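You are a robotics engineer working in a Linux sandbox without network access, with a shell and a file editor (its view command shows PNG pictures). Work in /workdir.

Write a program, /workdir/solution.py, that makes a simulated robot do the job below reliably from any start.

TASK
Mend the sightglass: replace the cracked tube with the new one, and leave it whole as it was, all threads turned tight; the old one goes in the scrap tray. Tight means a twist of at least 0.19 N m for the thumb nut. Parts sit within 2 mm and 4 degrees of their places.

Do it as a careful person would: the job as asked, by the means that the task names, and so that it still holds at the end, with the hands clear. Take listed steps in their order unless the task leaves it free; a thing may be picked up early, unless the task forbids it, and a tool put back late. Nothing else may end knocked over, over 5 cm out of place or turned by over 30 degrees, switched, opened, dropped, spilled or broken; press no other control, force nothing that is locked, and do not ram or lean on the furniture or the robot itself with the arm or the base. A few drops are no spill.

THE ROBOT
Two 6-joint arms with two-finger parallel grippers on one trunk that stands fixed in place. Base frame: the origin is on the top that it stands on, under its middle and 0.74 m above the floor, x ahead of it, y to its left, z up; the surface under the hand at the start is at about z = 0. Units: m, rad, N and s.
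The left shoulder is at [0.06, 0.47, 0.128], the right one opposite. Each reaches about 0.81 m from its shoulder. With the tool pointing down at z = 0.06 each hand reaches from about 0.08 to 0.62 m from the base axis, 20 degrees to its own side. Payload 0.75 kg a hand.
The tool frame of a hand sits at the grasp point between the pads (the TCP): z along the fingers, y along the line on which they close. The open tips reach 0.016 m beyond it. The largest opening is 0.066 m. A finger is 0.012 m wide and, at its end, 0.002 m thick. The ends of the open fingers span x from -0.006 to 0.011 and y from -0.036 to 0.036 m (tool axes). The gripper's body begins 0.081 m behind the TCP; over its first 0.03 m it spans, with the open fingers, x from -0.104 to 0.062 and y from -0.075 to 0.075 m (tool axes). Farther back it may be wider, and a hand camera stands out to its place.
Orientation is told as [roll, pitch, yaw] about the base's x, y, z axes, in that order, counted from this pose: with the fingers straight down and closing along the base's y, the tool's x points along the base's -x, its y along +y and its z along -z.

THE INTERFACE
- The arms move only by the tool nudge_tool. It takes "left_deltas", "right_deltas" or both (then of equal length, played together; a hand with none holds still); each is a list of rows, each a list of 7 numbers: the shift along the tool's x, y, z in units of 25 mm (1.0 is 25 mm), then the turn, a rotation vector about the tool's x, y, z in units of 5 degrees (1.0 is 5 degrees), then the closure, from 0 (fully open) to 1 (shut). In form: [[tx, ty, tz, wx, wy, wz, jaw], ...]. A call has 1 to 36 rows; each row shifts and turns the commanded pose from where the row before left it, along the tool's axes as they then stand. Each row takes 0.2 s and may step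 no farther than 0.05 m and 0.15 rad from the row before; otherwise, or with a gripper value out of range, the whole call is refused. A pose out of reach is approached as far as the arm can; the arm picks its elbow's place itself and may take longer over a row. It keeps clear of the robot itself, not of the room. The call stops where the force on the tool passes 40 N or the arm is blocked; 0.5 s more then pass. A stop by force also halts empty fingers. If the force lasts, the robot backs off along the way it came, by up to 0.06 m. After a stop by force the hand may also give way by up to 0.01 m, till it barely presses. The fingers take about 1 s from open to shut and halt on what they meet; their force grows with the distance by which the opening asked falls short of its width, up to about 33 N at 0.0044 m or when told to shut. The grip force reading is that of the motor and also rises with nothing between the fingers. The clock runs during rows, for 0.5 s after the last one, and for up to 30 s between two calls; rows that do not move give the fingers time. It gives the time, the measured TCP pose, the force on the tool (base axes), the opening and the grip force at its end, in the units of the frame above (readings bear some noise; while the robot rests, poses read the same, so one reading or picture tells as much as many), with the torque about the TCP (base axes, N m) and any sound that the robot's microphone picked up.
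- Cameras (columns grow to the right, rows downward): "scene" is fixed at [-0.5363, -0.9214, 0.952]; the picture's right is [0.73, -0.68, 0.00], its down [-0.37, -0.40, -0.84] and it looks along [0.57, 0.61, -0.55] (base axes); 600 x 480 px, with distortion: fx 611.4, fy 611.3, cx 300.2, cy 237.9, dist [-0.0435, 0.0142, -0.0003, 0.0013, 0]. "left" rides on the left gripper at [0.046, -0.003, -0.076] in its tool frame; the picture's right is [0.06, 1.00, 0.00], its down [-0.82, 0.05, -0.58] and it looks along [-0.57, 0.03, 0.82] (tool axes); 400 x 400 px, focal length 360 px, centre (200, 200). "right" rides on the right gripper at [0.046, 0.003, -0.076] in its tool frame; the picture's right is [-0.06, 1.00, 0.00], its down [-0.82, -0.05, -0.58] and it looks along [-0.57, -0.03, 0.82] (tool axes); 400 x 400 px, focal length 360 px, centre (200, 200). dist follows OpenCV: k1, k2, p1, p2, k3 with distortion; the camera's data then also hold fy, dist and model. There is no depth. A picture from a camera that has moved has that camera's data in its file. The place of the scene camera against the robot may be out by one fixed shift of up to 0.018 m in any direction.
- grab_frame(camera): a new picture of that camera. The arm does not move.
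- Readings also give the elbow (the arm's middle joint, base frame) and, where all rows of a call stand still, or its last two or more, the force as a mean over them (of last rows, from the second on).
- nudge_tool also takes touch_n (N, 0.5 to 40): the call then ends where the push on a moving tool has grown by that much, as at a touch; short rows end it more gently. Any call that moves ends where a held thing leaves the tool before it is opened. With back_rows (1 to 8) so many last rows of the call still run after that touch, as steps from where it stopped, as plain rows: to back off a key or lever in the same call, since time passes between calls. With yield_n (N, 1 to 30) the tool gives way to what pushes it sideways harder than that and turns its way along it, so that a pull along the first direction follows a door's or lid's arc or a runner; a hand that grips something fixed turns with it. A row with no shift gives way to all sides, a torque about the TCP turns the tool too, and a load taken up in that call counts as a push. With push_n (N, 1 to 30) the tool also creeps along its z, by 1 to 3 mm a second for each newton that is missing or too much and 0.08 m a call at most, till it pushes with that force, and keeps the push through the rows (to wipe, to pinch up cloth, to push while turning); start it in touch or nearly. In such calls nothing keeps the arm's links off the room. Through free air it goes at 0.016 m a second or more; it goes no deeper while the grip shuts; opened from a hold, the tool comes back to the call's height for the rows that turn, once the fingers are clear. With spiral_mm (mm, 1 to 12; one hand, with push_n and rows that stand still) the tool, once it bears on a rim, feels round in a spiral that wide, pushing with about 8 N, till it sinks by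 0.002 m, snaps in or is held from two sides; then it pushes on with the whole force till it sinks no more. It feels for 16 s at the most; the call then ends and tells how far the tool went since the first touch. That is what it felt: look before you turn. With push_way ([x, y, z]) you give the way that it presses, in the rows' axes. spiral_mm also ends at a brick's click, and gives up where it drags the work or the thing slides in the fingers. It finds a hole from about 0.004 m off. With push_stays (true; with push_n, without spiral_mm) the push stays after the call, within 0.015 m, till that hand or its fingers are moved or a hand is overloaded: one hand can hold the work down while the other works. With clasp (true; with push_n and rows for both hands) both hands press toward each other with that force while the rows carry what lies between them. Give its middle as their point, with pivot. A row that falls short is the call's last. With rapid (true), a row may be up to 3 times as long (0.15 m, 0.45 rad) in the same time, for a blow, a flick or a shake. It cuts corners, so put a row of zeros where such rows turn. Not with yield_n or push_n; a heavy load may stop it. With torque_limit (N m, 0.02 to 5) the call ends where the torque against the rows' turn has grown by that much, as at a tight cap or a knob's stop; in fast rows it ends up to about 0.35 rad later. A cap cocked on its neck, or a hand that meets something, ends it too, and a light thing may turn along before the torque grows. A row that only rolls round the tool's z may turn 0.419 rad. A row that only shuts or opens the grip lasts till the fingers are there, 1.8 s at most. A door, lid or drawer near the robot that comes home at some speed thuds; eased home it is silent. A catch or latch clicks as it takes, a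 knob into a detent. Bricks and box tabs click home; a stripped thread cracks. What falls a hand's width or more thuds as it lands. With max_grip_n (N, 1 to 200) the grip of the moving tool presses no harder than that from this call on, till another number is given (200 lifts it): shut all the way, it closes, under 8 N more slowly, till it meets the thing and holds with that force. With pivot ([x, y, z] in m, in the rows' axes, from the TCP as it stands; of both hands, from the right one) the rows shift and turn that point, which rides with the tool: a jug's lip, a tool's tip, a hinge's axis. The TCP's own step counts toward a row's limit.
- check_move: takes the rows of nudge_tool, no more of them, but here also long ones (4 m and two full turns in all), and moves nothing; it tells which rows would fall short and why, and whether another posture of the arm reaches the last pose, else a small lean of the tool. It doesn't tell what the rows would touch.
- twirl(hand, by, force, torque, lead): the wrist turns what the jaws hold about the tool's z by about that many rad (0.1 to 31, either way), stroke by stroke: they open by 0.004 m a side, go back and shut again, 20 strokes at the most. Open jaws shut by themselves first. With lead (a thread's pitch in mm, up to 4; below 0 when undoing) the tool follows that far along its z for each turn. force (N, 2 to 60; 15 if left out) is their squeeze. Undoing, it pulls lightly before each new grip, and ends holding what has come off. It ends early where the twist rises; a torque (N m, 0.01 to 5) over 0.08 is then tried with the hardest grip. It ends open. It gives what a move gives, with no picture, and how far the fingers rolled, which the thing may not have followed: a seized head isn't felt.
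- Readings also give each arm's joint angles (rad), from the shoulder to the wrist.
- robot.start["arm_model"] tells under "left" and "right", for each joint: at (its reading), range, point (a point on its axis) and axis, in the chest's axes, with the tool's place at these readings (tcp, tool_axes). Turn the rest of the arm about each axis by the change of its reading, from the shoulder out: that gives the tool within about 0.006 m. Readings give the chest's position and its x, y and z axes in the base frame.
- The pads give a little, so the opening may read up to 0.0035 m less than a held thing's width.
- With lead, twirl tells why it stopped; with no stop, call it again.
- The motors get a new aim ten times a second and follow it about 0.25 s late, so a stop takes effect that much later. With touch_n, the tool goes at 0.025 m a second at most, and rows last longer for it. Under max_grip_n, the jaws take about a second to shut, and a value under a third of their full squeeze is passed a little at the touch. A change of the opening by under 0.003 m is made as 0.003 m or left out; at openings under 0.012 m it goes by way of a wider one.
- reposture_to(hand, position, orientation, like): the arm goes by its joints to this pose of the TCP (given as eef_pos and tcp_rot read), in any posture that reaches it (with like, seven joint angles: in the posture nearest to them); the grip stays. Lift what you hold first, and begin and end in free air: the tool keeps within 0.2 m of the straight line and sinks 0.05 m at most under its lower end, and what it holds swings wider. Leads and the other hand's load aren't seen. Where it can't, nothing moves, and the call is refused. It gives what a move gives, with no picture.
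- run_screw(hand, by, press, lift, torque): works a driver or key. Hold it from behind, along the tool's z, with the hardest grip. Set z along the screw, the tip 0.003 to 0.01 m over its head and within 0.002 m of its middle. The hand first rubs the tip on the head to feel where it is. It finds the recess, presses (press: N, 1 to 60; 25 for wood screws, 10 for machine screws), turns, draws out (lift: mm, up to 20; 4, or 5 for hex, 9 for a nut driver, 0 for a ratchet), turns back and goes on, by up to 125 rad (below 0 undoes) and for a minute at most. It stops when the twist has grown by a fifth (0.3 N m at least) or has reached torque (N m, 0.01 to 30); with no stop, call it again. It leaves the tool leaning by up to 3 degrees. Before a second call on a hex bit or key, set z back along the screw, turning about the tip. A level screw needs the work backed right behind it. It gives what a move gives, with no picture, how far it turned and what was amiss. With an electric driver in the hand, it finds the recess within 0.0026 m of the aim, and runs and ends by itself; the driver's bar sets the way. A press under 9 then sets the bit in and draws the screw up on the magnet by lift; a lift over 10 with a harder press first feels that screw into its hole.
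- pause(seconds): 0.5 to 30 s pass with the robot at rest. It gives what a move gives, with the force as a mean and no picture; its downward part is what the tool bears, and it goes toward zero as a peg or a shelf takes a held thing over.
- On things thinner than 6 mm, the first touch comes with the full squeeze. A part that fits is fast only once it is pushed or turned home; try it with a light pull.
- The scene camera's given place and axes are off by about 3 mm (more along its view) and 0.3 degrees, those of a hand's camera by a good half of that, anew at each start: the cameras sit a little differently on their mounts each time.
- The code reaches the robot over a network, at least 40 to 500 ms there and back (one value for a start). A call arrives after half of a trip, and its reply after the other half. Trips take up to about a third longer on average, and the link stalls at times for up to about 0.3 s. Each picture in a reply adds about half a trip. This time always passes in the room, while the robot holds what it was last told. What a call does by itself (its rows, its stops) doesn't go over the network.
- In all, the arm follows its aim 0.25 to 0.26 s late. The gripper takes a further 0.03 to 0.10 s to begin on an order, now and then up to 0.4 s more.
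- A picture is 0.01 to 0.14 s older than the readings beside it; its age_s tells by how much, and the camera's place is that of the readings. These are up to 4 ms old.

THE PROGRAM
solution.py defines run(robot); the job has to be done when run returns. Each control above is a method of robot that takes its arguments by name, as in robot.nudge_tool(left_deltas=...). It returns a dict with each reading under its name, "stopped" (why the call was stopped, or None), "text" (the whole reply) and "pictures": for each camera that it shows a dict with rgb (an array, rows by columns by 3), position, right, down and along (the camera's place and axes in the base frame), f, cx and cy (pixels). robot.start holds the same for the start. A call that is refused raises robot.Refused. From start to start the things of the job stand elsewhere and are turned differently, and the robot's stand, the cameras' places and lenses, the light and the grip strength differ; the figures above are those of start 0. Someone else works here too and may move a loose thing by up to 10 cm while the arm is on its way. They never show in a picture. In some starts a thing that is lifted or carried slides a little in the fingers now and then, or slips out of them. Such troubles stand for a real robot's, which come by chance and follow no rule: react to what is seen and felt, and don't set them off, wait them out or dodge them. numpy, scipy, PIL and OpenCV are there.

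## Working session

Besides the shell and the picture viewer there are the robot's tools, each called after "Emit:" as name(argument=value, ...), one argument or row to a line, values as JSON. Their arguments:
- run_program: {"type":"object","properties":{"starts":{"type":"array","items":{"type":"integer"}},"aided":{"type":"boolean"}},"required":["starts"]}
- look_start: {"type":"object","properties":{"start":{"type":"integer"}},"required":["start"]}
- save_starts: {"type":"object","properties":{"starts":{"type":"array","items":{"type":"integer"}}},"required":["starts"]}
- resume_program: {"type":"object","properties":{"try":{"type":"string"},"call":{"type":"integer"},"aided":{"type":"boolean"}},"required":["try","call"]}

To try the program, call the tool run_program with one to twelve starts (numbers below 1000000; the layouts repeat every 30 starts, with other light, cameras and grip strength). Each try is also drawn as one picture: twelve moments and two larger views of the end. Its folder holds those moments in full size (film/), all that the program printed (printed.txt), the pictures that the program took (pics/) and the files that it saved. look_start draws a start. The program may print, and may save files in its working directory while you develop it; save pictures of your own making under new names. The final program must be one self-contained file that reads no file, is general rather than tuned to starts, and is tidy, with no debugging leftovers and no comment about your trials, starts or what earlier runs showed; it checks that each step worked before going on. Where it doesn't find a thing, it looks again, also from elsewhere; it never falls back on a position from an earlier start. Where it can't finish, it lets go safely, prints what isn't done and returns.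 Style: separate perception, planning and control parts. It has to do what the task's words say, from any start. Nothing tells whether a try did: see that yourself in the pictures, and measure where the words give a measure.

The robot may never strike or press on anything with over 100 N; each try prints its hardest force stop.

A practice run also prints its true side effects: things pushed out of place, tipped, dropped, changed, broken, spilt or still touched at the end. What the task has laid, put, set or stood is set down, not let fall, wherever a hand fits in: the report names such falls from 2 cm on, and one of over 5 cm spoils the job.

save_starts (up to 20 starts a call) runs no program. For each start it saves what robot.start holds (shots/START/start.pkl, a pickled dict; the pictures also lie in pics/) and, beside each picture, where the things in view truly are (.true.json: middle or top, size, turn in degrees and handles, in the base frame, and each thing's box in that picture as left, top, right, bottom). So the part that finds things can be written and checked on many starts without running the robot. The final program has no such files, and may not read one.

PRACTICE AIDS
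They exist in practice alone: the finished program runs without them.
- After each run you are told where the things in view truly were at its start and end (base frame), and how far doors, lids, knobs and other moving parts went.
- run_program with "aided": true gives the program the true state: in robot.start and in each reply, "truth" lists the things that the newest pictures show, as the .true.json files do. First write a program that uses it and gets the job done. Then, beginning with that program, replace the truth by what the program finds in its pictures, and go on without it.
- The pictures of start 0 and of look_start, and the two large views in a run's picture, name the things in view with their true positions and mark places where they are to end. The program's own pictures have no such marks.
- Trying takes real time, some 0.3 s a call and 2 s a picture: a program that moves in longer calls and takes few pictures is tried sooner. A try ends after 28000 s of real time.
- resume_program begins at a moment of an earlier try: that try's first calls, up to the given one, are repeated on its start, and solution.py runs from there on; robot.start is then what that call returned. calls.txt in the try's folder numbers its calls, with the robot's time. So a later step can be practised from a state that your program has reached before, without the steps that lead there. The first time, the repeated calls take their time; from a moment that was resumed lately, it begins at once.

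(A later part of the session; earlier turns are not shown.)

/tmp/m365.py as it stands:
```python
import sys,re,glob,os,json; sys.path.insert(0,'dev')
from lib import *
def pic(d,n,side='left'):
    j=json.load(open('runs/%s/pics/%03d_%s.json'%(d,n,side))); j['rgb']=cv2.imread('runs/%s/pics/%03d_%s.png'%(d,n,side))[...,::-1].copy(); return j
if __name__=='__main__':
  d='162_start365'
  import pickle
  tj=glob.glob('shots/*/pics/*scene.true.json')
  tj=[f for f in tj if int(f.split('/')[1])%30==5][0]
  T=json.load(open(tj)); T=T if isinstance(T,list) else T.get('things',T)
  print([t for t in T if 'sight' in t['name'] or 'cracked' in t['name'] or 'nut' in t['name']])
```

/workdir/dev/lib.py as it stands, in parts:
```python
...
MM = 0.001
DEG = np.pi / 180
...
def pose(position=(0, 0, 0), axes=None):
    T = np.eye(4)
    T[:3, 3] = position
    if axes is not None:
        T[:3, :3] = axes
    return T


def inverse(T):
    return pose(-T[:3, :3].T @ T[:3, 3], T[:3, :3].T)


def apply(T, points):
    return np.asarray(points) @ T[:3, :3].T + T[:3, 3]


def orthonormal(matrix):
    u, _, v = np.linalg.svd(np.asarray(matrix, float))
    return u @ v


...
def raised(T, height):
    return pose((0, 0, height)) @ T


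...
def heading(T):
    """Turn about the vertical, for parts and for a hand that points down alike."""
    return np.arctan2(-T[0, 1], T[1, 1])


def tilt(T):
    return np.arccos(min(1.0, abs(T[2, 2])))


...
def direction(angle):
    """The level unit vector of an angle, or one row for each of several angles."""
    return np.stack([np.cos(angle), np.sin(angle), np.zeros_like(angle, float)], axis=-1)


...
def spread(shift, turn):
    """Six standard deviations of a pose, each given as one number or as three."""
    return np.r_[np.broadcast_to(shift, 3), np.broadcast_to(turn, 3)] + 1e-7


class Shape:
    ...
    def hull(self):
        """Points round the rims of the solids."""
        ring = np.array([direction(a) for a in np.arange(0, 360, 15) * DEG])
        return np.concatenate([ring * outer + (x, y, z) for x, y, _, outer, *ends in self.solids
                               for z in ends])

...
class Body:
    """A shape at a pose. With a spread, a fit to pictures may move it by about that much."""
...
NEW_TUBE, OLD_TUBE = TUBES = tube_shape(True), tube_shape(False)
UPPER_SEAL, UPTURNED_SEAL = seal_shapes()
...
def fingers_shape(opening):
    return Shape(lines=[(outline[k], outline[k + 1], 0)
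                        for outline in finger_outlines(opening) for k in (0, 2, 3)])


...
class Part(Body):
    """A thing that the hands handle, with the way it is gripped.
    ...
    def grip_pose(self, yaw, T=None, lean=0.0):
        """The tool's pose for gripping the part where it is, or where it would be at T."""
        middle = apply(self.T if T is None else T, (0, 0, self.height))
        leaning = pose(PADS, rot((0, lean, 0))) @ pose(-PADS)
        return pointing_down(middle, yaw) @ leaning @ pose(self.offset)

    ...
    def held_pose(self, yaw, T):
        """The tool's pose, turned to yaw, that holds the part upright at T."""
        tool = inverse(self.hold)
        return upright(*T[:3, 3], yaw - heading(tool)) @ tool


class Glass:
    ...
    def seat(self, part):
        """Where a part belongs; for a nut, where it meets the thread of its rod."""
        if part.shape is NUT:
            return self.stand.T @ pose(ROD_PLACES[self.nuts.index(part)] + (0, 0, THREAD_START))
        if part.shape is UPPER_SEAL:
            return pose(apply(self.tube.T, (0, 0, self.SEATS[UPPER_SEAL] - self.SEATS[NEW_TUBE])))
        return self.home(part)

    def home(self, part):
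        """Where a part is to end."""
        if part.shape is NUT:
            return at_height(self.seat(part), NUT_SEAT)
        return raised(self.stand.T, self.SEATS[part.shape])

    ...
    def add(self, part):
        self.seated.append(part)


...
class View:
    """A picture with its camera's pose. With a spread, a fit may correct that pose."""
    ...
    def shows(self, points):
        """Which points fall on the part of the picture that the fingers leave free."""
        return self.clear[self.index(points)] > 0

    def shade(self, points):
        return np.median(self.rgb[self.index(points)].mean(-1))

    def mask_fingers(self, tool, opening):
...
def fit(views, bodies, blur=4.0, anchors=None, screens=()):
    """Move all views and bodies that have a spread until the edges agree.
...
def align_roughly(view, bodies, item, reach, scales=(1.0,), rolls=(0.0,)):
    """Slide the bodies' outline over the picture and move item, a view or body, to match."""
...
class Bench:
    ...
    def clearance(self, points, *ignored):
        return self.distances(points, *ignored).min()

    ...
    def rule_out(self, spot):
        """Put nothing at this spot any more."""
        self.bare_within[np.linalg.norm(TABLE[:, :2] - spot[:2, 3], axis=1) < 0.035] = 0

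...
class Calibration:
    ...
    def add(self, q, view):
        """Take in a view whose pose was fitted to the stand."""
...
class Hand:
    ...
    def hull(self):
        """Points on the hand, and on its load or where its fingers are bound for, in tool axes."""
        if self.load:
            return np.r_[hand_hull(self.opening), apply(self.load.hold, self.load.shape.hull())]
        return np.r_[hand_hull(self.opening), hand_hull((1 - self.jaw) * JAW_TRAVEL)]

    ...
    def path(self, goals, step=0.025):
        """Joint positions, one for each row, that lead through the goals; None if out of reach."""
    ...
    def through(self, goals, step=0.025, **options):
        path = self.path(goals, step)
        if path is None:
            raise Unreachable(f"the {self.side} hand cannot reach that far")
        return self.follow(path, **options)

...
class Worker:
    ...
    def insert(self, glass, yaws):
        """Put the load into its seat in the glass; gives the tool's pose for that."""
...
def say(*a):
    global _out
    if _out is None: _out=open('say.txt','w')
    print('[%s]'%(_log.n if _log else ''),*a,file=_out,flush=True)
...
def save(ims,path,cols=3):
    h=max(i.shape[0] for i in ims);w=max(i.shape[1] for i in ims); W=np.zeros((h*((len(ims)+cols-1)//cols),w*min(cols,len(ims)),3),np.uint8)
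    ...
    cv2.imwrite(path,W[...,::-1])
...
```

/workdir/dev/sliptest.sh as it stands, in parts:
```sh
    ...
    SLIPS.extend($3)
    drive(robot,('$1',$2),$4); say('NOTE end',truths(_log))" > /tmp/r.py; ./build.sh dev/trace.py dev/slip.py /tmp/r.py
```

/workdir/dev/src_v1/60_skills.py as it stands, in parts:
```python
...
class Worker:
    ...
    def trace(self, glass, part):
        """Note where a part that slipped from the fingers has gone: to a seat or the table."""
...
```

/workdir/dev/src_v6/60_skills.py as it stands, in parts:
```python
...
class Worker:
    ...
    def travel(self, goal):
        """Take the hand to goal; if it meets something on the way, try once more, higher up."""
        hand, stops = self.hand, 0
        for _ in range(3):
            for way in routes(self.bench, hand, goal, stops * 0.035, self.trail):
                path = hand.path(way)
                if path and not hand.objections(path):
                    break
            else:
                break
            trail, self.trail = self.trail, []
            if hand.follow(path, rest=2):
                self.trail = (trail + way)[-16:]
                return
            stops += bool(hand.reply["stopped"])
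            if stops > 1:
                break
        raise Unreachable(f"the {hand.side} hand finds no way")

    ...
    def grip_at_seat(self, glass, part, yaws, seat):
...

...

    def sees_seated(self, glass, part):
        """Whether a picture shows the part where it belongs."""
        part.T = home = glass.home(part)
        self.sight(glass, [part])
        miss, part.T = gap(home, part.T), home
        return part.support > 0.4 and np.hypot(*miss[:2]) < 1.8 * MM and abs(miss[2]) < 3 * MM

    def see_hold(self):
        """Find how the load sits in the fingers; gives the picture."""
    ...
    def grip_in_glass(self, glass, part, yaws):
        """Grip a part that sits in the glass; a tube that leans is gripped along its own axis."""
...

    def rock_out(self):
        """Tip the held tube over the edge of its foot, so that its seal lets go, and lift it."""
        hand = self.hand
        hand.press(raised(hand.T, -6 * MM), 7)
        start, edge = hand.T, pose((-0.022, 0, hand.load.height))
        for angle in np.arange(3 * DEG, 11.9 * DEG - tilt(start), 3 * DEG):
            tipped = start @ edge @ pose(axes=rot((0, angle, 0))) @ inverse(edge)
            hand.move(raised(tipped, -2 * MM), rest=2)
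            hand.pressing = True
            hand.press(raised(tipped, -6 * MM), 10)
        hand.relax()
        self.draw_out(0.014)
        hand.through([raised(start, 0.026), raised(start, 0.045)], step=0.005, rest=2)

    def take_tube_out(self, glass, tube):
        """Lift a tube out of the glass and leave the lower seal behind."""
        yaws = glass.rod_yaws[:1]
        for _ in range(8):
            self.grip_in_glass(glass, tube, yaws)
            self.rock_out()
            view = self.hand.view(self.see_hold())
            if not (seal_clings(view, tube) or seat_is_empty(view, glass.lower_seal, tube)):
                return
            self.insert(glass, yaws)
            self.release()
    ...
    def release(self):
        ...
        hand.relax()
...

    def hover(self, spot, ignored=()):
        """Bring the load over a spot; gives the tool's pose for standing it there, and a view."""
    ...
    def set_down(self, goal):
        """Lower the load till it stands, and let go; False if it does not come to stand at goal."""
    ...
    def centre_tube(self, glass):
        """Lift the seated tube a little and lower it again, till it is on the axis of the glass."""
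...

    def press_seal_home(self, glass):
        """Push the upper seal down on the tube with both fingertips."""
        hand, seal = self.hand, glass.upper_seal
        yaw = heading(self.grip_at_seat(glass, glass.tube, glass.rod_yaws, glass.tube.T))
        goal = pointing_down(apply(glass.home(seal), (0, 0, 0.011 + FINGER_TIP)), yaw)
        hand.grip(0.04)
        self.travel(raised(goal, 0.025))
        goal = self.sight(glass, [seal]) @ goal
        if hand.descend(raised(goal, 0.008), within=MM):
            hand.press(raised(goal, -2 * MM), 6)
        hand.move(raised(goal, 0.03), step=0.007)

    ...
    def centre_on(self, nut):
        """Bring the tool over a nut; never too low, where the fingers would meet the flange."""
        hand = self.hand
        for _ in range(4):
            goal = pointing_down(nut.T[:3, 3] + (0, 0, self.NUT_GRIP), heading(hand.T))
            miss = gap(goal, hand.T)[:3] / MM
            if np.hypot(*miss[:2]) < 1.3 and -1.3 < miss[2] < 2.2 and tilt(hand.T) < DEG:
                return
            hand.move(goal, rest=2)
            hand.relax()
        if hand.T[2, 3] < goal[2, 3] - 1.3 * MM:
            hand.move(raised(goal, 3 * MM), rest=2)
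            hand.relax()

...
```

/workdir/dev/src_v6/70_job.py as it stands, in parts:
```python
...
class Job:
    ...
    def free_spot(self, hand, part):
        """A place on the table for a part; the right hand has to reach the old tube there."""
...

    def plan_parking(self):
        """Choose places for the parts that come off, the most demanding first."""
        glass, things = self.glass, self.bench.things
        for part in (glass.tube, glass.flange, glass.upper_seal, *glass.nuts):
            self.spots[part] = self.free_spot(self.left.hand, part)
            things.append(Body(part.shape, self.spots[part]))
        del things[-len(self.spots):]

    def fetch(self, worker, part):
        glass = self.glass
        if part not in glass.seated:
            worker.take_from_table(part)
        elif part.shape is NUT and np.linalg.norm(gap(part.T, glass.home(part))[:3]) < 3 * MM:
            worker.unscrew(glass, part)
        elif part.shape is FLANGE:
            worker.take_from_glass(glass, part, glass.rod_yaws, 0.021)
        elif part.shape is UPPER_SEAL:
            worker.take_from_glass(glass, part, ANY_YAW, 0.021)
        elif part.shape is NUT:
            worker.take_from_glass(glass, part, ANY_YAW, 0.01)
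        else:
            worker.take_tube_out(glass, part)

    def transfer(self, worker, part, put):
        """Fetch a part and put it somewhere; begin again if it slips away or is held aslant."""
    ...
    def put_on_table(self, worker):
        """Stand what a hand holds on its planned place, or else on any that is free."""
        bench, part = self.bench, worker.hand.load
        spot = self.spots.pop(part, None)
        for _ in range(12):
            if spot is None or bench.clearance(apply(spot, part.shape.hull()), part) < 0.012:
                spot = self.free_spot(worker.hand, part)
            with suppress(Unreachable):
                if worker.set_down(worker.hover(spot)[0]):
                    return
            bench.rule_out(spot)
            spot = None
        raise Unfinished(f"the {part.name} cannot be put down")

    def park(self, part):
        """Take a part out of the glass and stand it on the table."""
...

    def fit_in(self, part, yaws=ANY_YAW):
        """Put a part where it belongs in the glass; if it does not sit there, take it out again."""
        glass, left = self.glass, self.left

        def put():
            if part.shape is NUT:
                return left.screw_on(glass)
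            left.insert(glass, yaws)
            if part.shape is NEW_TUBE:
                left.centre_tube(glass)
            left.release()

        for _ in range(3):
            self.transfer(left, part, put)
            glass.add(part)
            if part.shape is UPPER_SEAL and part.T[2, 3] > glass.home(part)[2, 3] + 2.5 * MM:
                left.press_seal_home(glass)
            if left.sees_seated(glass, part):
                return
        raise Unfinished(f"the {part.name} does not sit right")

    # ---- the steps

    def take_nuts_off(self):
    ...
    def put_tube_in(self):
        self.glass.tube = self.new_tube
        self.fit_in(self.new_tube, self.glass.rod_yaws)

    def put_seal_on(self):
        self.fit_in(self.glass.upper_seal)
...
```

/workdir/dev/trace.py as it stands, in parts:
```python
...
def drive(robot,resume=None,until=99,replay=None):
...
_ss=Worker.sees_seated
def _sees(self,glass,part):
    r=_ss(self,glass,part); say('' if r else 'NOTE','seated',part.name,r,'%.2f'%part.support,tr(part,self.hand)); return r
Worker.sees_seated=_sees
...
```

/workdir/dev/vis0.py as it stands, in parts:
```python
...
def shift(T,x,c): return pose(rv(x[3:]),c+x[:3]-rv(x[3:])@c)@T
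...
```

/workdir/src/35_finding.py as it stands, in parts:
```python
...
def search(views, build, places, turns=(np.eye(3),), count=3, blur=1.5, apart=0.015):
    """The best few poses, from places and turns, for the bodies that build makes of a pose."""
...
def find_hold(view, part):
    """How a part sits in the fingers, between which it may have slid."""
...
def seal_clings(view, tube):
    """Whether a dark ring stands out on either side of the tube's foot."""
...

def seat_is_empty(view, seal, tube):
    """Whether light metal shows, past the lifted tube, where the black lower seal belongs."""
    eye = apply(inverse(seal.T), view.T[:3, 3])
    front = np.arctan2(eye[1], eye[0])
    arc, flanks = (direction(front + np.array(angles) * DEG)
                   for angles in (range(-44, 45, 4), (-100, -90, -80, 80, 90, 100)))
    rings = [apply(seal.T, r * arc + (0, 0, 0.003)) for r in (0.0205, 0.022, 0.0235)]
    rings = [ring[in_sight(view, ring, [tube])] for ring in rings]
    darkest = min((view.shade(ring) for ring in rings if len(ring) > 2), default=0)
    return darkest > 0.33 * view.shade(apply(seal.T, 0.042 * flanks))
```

```bash
cd /workdir; cat > /tmp/st2.py <<'E'
import re,glob,numpy as np
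np.set_printoptions(precision=1,suppress=True,linewidth=200)
rows=[]
for f in sorted(glob.glob('runs/*/say.txt')):
    t=open(f,errors='ignore').read()
    if 'CENTRE centre_tube' not in t: continue
    c=s=u=None; yaw=None; nc=0; uyaw=None; ph=0; U=[]
    for l in t.split('\n'):
        m=re.search(r'CENTRE (\w+) (new tube|upper seal) \[(.*?)\]',l)
        if m:
            v=np.array(m.group(3).split(),float)
            if m.group(1)=='centre_tube': c=v; nc+=1
            elif m.group(2)=='new tube': s=v
            else: U.append(v[:2])
        m=re.search(r'\] release .*yaw(-?\d+)',l)
        if m and c is not None and s is None: yaw=int(m.group(1))
        if m and s is not None and not U: uyaw=int(m.group(1))
        ph+='press_seal_home' in l
    if s is None or c is None: continue
    R=lambda y:np.array([[np.cos(np.radians(y)),np.sin(np.radians(y))],[-np.sin(np.radians(y)),np.cos(np.radians(y))]])
    print(f[5:-8],nc,'c',c[:2],'z%.1f'%(c[2]-61),'s',s[:2],'|s|%.1f'%np.hypot(*s[:2]),'shift(tool)',R(yaw)@(s-c)[:2],'U',*['%.1f'%np.hypot(*x) for x in U],'' if not U else R(uyaw)@(U[0]-s[:2]),'ph',ph)
E
python3 /tmp/st2.py
```

```text
091_start209 1 c [-0.1 -0.6] z0.8 s [-0.1 -0.6] |s|0.6 shift(tool) [-0. -0.] U 0.1 [-0.2  0.6] ph 0
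091_start300 1 c [ 0.2 -0.3] z0.5 s [ 0.1 -0.3] |s|0.3 shift(tool) [-0.1  0. ] U 0.8 [0.5 0.6] ph 0
091_start315 1 c [0.2 0.4] z1.0 s [0.6 0.7] |s|0.9 shift(tool) [0.4 0.3] U 1.3 [0.5 0.3] ph 0
091_start325 3 c [-0.3  0.5] z3.8 s [-0.7  1. ] |s|1.2 shift(tool) [-0.3  0.6] U 1.5 [0.1 0.6] ph 0
091_start328 1 c [-0.4 -0.2] z0.7 s [-0.1 -0. ] |s|0.1 shift(tool) [0.3 0.2] U 0.3 [0.1 0.3] ph 0
091_start340 6 c [-0.  -0.5] z3.2 s [-0.1 -0.3] |s|0.3 shift(tool) [-0.1  0.2] U  ph 0
138_start276 1 c [-0.2 -0.3] z0.7 s [-0.3 -0.2] |s|0.3 shift(tool) [-0.1  0.1] U  ph 0
139_start276 2 c [ 0.1 -0.2] z2.5 s [ 0.  -0.5] |s|0.5 shift(tool) [-0.1 -0.3] U  ph 0
140_start320 1 c [-0.1  0.1] z0.6 s [-0.5  0.2] |s|0.5 shift(tool) [-0.4  0.1] U  ph 0
141_start276 5 c [-0.1  0.1] z2.4 s [-0.1  0.2] |s|0.2 shift(tool) [-0.   0.1] U  ph 0
142_start276 1 c [ 0.1 -0.3] z1.0 s [ 0.2 -0.6] |s|0.6 shift(tool) [ 0.1 -0.3] U  ph 0
143_start276 4 c [ 0.2 -0. ] z2.6 s [-0.1 -0.1] |s|0.1 shift(tool) [-0.2 -0.1] U  ph 0
145_start285 2 c [ 0.2 -0.2] z1.4 s [ 0.2 -0.1] |s|0.3 shift(tool) [0.  0.2] U 0.4 [ 0.  -0.4] ph 1
145_start295 3 c [0.4 0.5] z1.6 s [-0.8  0.2] |s|0.8 shift(tool) [-1.3 -0.2] U 0.6 [0.5 0.7] ph 1
145_start296 1 c [0.5 0.2] z0.7 s [0.6 0.1] |s|0.6 shift(tool) [ 0.1 -0.1] U 1.0 [ 0.5 -0.1] ph 0
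157_start285 2 c [-0.2 -0.1] z1.9 s [-0.1  0.2] |s|0.2 shift(tool) [0.1 0.3] U  ph 0
159_start285 1 c [ 0.4 -0.1] z1.2 s [ 0.5 -0.3] |s|0.5 shift(tool) [ 0.1 -0.1] U  ph 0
161_start3 2 c [ 0.  -0.1] z1.6 s [ 0.3 -0.5] |s|0.6 shift(tool) [0.2 0.4] U 0.9 [0.2 0.3] ph 1
161_start8 1 c [ 0.6 -0.3] z0.7 s [ 0.7 -0.1] |s|0.8 shift(tool) [-0.2  0.1] U 0.4 [ 0.5 -0.1] ph 1
```

```bash
cd /workdir; cat > /tmp/hov.py <<'E'
# pictures of the old tube in the left hand, from the unaided tries
import sys; sys.path.insert(0,'/tmp')
from m365 import *
import pickle
out=[]
for d in sorted(os.listdir('runs')):
    if os.path.exists('runs/%s/log.pkl'%d) or not os.path.exists('runs/%s/calls.txt'%d) or int(d[:3])<60: continue
    fs=sorted(int(os.path.basename(f).split('_')[0]) for f in glob.glob('runs/%s/pics/*_left.png'%d))
    if len(fs)<25: continue
    for n in fs:
        if not 200<n<700: continue
        im=cv2.imread('runs/%s/pics/%03d_left.png'%(d,n)); hsv=cv2.cvtColor(im,cv2.COLOR_BGR2HSV).astype(float)
        m=((2*hsv[...,0]-18)%360<30)&(hsv[...,1]>70)&(hsv[...,2]>30)
        if m[150:235,140:260].mean()>.8: out.append((d,n))
pickle.dump(out,open('/tmp/hov.pkl','wb')); print(len(out),len({d for d,n in out}))
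from collections import Counter
print([(d,[n for e,n in out if e==d]) for d,c in Counter(d for d,n in out).items() if c!=2])
E
python3 /tmp/hov.py
```

```text
182 83
[('087_start230', [338, 342, 405, 410]), ('088_start238', [343, 347, 402, 406]), ('123_start276', [346, 350, 366, 376, 392, 409, 425, 436, 447, 457, 467, 482]), ('144_start286', [377, 381, 442, 446])]
```

```bash
cd /workdir; cat > /tmp/hov2.py <<'E'
import sys; sys.path.insert(0,'/tmp')
from m365 import *
import pickle
mount0=pose((0.046,-0.003,-0.076),orthonormal(np.array([[0.06,1,0],[-.82,.05,-.58],[-.57,.03,.82]]).T))
L=pickle.load(open('/tmp/hov.pkl','rb')); M={}; out=[]
for d,n in L:
    if d not in M:
        v=View(pic(d,0),mount0,spread(1.6*MM,0.17*DEG)); F=[Body(fingers_shape(.066),np.eye(4))]
        align_roughly(v,F,v,30,scales=(0.94,0.97,1.0,1.03,1.06)); fit([v],F,anchors={v:mount0}); M[d]=v.T
    p=pic(d,n); v=View(p,M[d]); v.mask_fingers(np.eye(4),.0427)
    t=Part('t',OLD_TUBE,np.eye(4)); t.hold=inverse(t.grip_pose(0)); T=find_hold(v,t)
    out.append((d,n,M[d],T,p['position'][2]))
pickle.dump(out,open('/tmp/hov2.pkl','wb'))
E
time python3 /tmp/hov2.py
cat > /tmp/hov3.py <<'E'
import sys; sys.path.insert(0,'/tmp')
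from m365 import *
import pickle
L=pickle.load(open('/tmp/hov2.pkl','rb')); R=[]; ims=[]
for d,n,M,T,z in L:
    v=View(pic(d,n),M); t=Body(OLD_TUBE,T)
    eye=apply(inverse(T),v.T[:3,3]); a=np.arctan2(eye[1],eye[0])
    arc=direction(a+np.arange(-70,71,5)*DEG)
    ring=min(v.shade(apply(T,r*arc+(0,0,h))) for r,h in ((.0237,.008),(.0245,.004),(.0245,0.0)))
    out=v.shade(apply(T,.031*arc))
    R.append((ring/out,d,n,z,ring,out,seal_clings(v,t),v.shows(apply(T,.031*arc)).mean()))
H=[r for r in R if r[3]<.245]; H.sort()
for r in H[:14]+H[-3:]: print('%.2f'%r[0],r[1:3],'z%.3f ring %.0f out %.0f old %s shown %.2f'%r[3:])
print(len(H),'darkest tables',sorted(round(r[5]) for r in H)[:10])
G=[r for r in R if r[3]>=.245]; G.sort(); print(len(G))
for r in G[:12]: print('%.2f'%r[0],r[1:3],'z%.3f ring %.0f out %.0f old %s shown %.2f'%r[3:])
sel=H[:8]+sorted(H,key=lambda r:r[5])[:4]
save([cv2.putText(pic(r[1],r[2])['rgb'][:260],'%s %d %.2f'%(r[1],r[2],r[0]),(5,250),0,.5,(255,255,0)) for r in sel],'/tmp/o.png',4)
E
python3 /tmp/hov3.py
```

```text
0.50 ('123_start276', 467) z0.233 ring 56 out 110 old True shown 1.00
0.56 ('123_start276', 392) z0.235 ring 58 out 103 old True shown 1.00
0.58 ('123_start276', 457) z0.234 ring 54 out 93 old True shown 1.00
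0.59 ('123_start276', 447) z0.233 ring 63 out 106 old True shown 1.00
0.62 ('162_start360', 346) z0.198 ring 63 out 102 old False shown 1.00
0.65 ('123_start276', 436) z0.232 ring 62 out 96 old True shown 1.00
0.70 ('123_start276', 409) z0.233 ring 65 out 94 old True shown 1.00
0.71 ('123_start276', 376) z0.235 ring 62 out 87 old True shown 1.00
0.71 ('123_start276', 425) z0.234 ring 75 out 105 old True shown 1.00
0.74 ('123_start276', 366) z0.234 ring 77 out 105 old True shown 1.00
0.97 ('087_start228', 324) z0.205 ring 108 out 112 old False shown 1.00
0.97 ('162_start365', 375) z0.195 ring 92 out 95 old False shown 1.00
0.97 ('162_start361', 376) z0.203 ring 92 out 95 old False shown 0.97
0.97 ('162_start368', 350) z0.199 ring 134 out 138 old False shown 1.00
1.05 ('087_start225', 343) z0.199 ring 92 out 88 old False shown 1.00
1.05 ('089_start255', 362) z0.194 ring 90 out 85 old False shown 0.62
1.06 ('144_start294', 341) z0.203 ring 97 out 92 old False shown 1.00
92 darkest tables [70, 72, 74, 77, 78, 80, 80, 81, 82, 83]
90
0.14 ('144_start287', 358) z0.258 ring 9 out 69 old False shown 0.66
0.15 ('088_start247', 346) z0.260 ring 9 out 62 old False shown 0.69
0.16 ('162_start364', 329) z0.254 ring 16 out 101 old False shown 0.66
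0.16 ('123_start282', 345) z0.257 ring 9 out 55 old False shown 1.00
0.16 ('122_start271', 341) z0.263 ring 14 out 86 old False shown 1.00
0.17 ('122_start262', 356) z0.255 ring 13 out 76 old False shown 1.00
0.17 ('087_start236', 349) z0.266 ring 16 out 96 old False shown 1.00
0.17 ('162_start298', 340) z0.254 ring 12 out 73 old False shown 1.00
0.17 ('088_start246', 338) z0.256 ring 11 out 65 old False shown 1.00
0.17 ('088_start242', 335) z0.253 ring 14 out 82 old False shown 0.62
0.17 ('162_start361', 371) z0.260 ring 12 out 68 old False shown 0.97
0.17 ('089_start257', 344) z0.258 ring 11 out 66 old False shown 1.00
real	0m55.221s
user	0m52.772s
sys	0m2.306s
```

View /tmp/o.png

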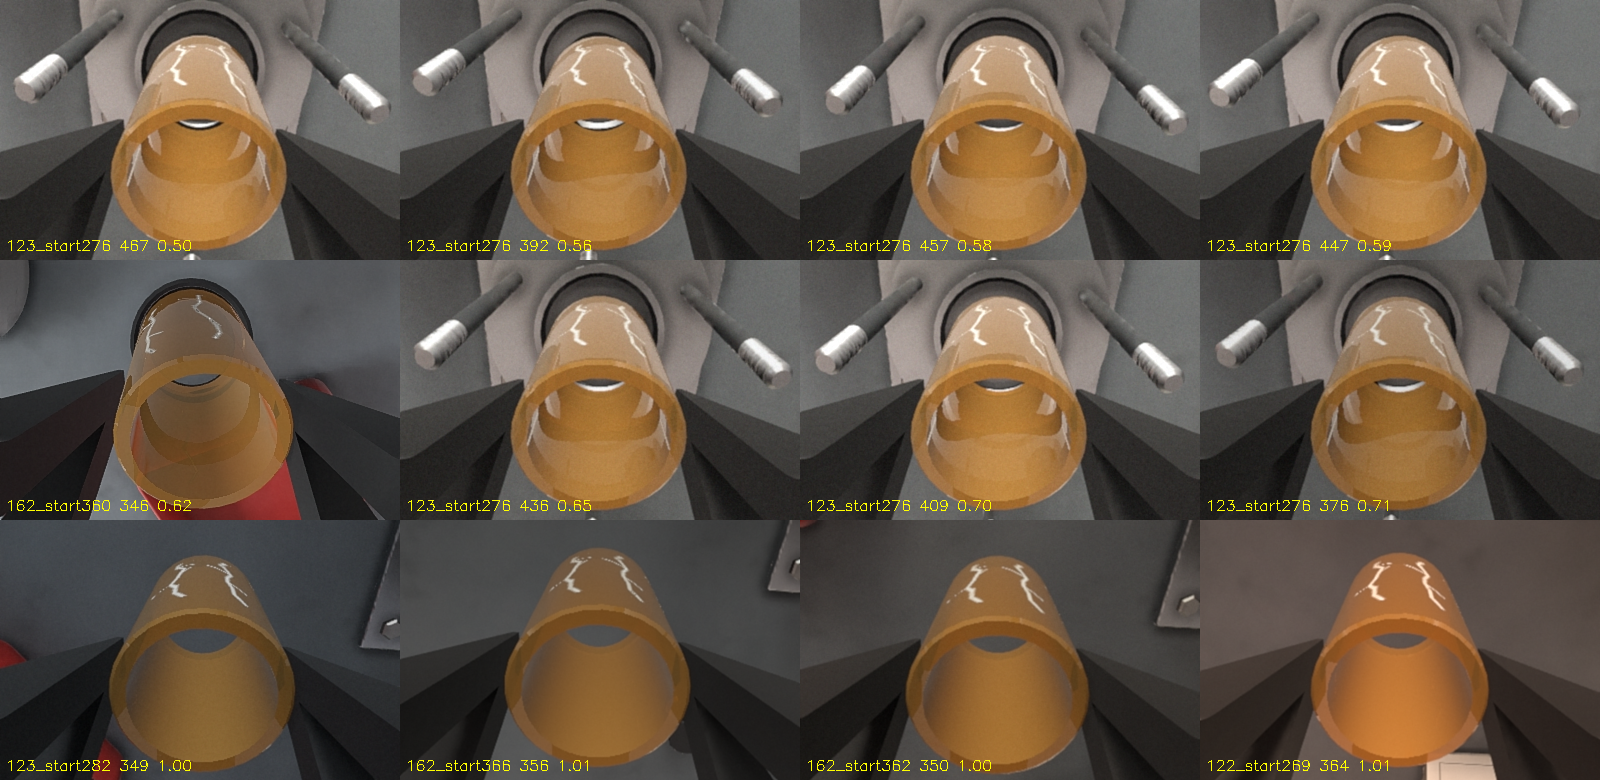

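```bash
cd /workdir; python3 - <<'E'
import re
def sub(f,a,b):
    s=open(f).read(); assert s.count(a)==1,(f,a,s.count(a)); open(f,'w').write(s.replace(a,b))
F,S,J='src/35_finding.py','src/60_skills.py','src/70_job.py'
sub(F,'''def seat_is_empty(view, seal, tube):''','''def wears_seal(view, tube):
    """Whether the tube's foot, held over bare table, has a rim that is darker than the table."""
    eye = apply(inverse(tube.T), view.T[:3, 3])
    arc = direction(np.arctan2(eye[1], eye[0]) + np.arange(-70, 71, 5) * DEG)
    rim = min(view.shade(apply(tube.T, 0.0242 * arc + (0, 0, z))) for z in (0.008, 0.004, 0.0))
    return rim < 0.85 * view.shade(apply(tube.T, 0.031 * arc))


def seat_is_empty(view, seal, tube):''')
sub(S,'''    def sees_seated(self, glass, part):
        """Whether a picture shows the part where it belongs."""''','''    def sees_seated(self, glass, part, within=1.8 * MM):
        """Whether a picture shows the part where it belongs."""''')
sub(S,"np.hypot(*miss[:2]) < 1.8 * MM and","np.hypot(*miss[:2]) < within and")
sub(S,'''    def rock_out(self):
        """Tip the held tube over the edge of its foot, so that its seal lets go, and lift it."""
        hand = self.hand
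''','''    def rock_out(self, glass):
        """Tip the held tube over the edge of its foot, so that its seal lets go, and lift it."""
        hand, tube = self.hand, self.hand.load
''')
sub(S,"pose((-0.022, 0, hand.load.height))","pose((-0.022, 0, tube.height))")
sub(S,'''        hand.through([raised(start, 0.026), raised(start, 0.045)], step=0.005, rest=2)

    def take_tube_out(self, glass, tube):
        """Lift a tube out of the glass and leave the lower seal behind."""
        yaws = glass.rod_yaws[:1]
        for _ in range(8):
            self.grip_in_glass(glass, tube, yaws)
            self.rock_out()
            view = self.hand.view(self.see_hold())
            if not (seal_clings(view, tube) or seat_is_empty(view, glass.lower_seal, tube)):
                return
''','''        above = tube.held_pose(heading(start), raised(glass.seat(tube), 0.044))
        hand.through([raised(start, 0.026), above], step=0.005, rest=2)

    def has_lower_seal(self, glass, spot):
        """Whether the seal came with the held tube, as seen over its seat or over a bare spot."""
        tube, view = self.hand.load, self.hand.view(self.see_hold())
        if seal_clings(view, tube) or seat_is_empty(view, glass.lower_seal, tube):
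            return True
        try:
            return wears_seal(self.hover(spot)[1], tube)
        except Unreachable:
            return False

    def take_tube_out(self, glass, tube, spot):
        """Lift a tube out of the glass, toward a spot, and leave the lower seal behind."""
        yaws = glass.rod_yaws[:1]
        for _ in range(8):
            self.grip_in_glass(glass, tube, yaws)
            self.rock_out(glass)
            if not self.has_lower_seal(glass, spot):
                return
''')
sub(S,'''    def press_seal_home(self, glass):''','''    def true_up(self, glass):
        """Look at the standing tube; while it is off the axis, grip it again and centre it."""
        hand, tube = self.hand, glass.tube
        for _ in range(3):
            grip = self.grip_at_seat(glass, tube, glass.rod_yaws, glass.home(tube))
            hand.jaw = 0.0
            self.travel(raised(grip, 0.04))
            if self.sees_seated(glass, tube, 0.9 * MM):
                return
            self.grip_in_glass(glass, tube, glass.rod_yaws)
            self.centre_tube(glass)
            self.release()
            glass.add(tube)
        tube.T = glass.home(tube)

    def press_seal_home(self, glass):''')
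sub(J,'''    def plan_parking(self):''','''    def spot_for(self, hand, part):
        """The place that is planned for a part, or a new one if that is not free."""
        spot = self.spots.get(part)
        if spot is None or self.bench.clearance(apply(spot, part.shape.hull()), part) < 0.012:
            self.spots[part] = self.free_spot(hand, part)
        return self.spots[part]

    def plan_parking(self):''')
sub(J,"worker.take_tube_out(glass, part)","worker.take_tube_out(glass, part, self.spot_for(worker.hand, part))")
sub(J,'''        bench, part = self.bench, worker.hand.load
        spot = self.spots.pop(part, None)
        for _ in range(12):
            if spot is None or bench.clearance(apply(spot, part.shape.hull()), part) < 0.012:
                spot = self.free_spot(worker.hand, part)
            with suppress(Unreachable):
                if worker.set_down(worker.hover(spot)[0]):
                    return
            bench.rule_out(spot)
            spot = None
''','''        part = worker.hand.load
        for _ in range(12):
            spot = self.spot_for(worker.hand, part)
            del self.spots[part]
            with suppress(Unreachable):
                if worker.set_down(worker.hover(spot)[0]):
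                    return
            self.bench.rule_out(spot)
''')
sub(J,'''        for _ in range(3):
            self.transfer(left, part, put)
''','''        for _ in range(4):
            self.transfer(left, part, put)
''')
sub(J,'''            if left.sees_seated(glass, part):
                return
''','''            if left.sees_seated(glass, part):
                return
            if part.shape is UPPER_SEAL:
                self.park(part)
                left.true_up(glass)
''')
sub(J,'''        self.fit_in(self.new_tube, self.glass.rod_yaws)
''','''        self.fit_in(self.new_tube, self.glass.rod_yaws)
        self.left.true_up(self.glass)
''')
sub('dev/trace.py','''def _sees(self,glass,part):
    r=_ss(self,glass,part)''','''def _sees(self,glass,part,*a):
    r=_ss(self,glass,part,*a)''')
open('dev/trace.py','a').write('''
_ws=wears_seal
def wears_seal(view,tube):
    r=_ws(view,tube); say('NOTE' if r else '','wears',r); return r
_fle=find_leaning
def find_leaning(view,tube,screens):
    b=_fle(view,tube,screens); say('NOTE leaning',b and (tilt(b.T)/DEG,b.support),tube.support); return b
''')
E
cat > /tmp/r7.py <<'E'
def run(robot):
    drive(robot,until=7)
    print(''.join(l[:160] for l in open('say.txt') if 'FAILED' in l or 'NOTE' in l))
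E
./build.sh dev/trace.py /tmp/r7.py
```

```text
(no output)
```

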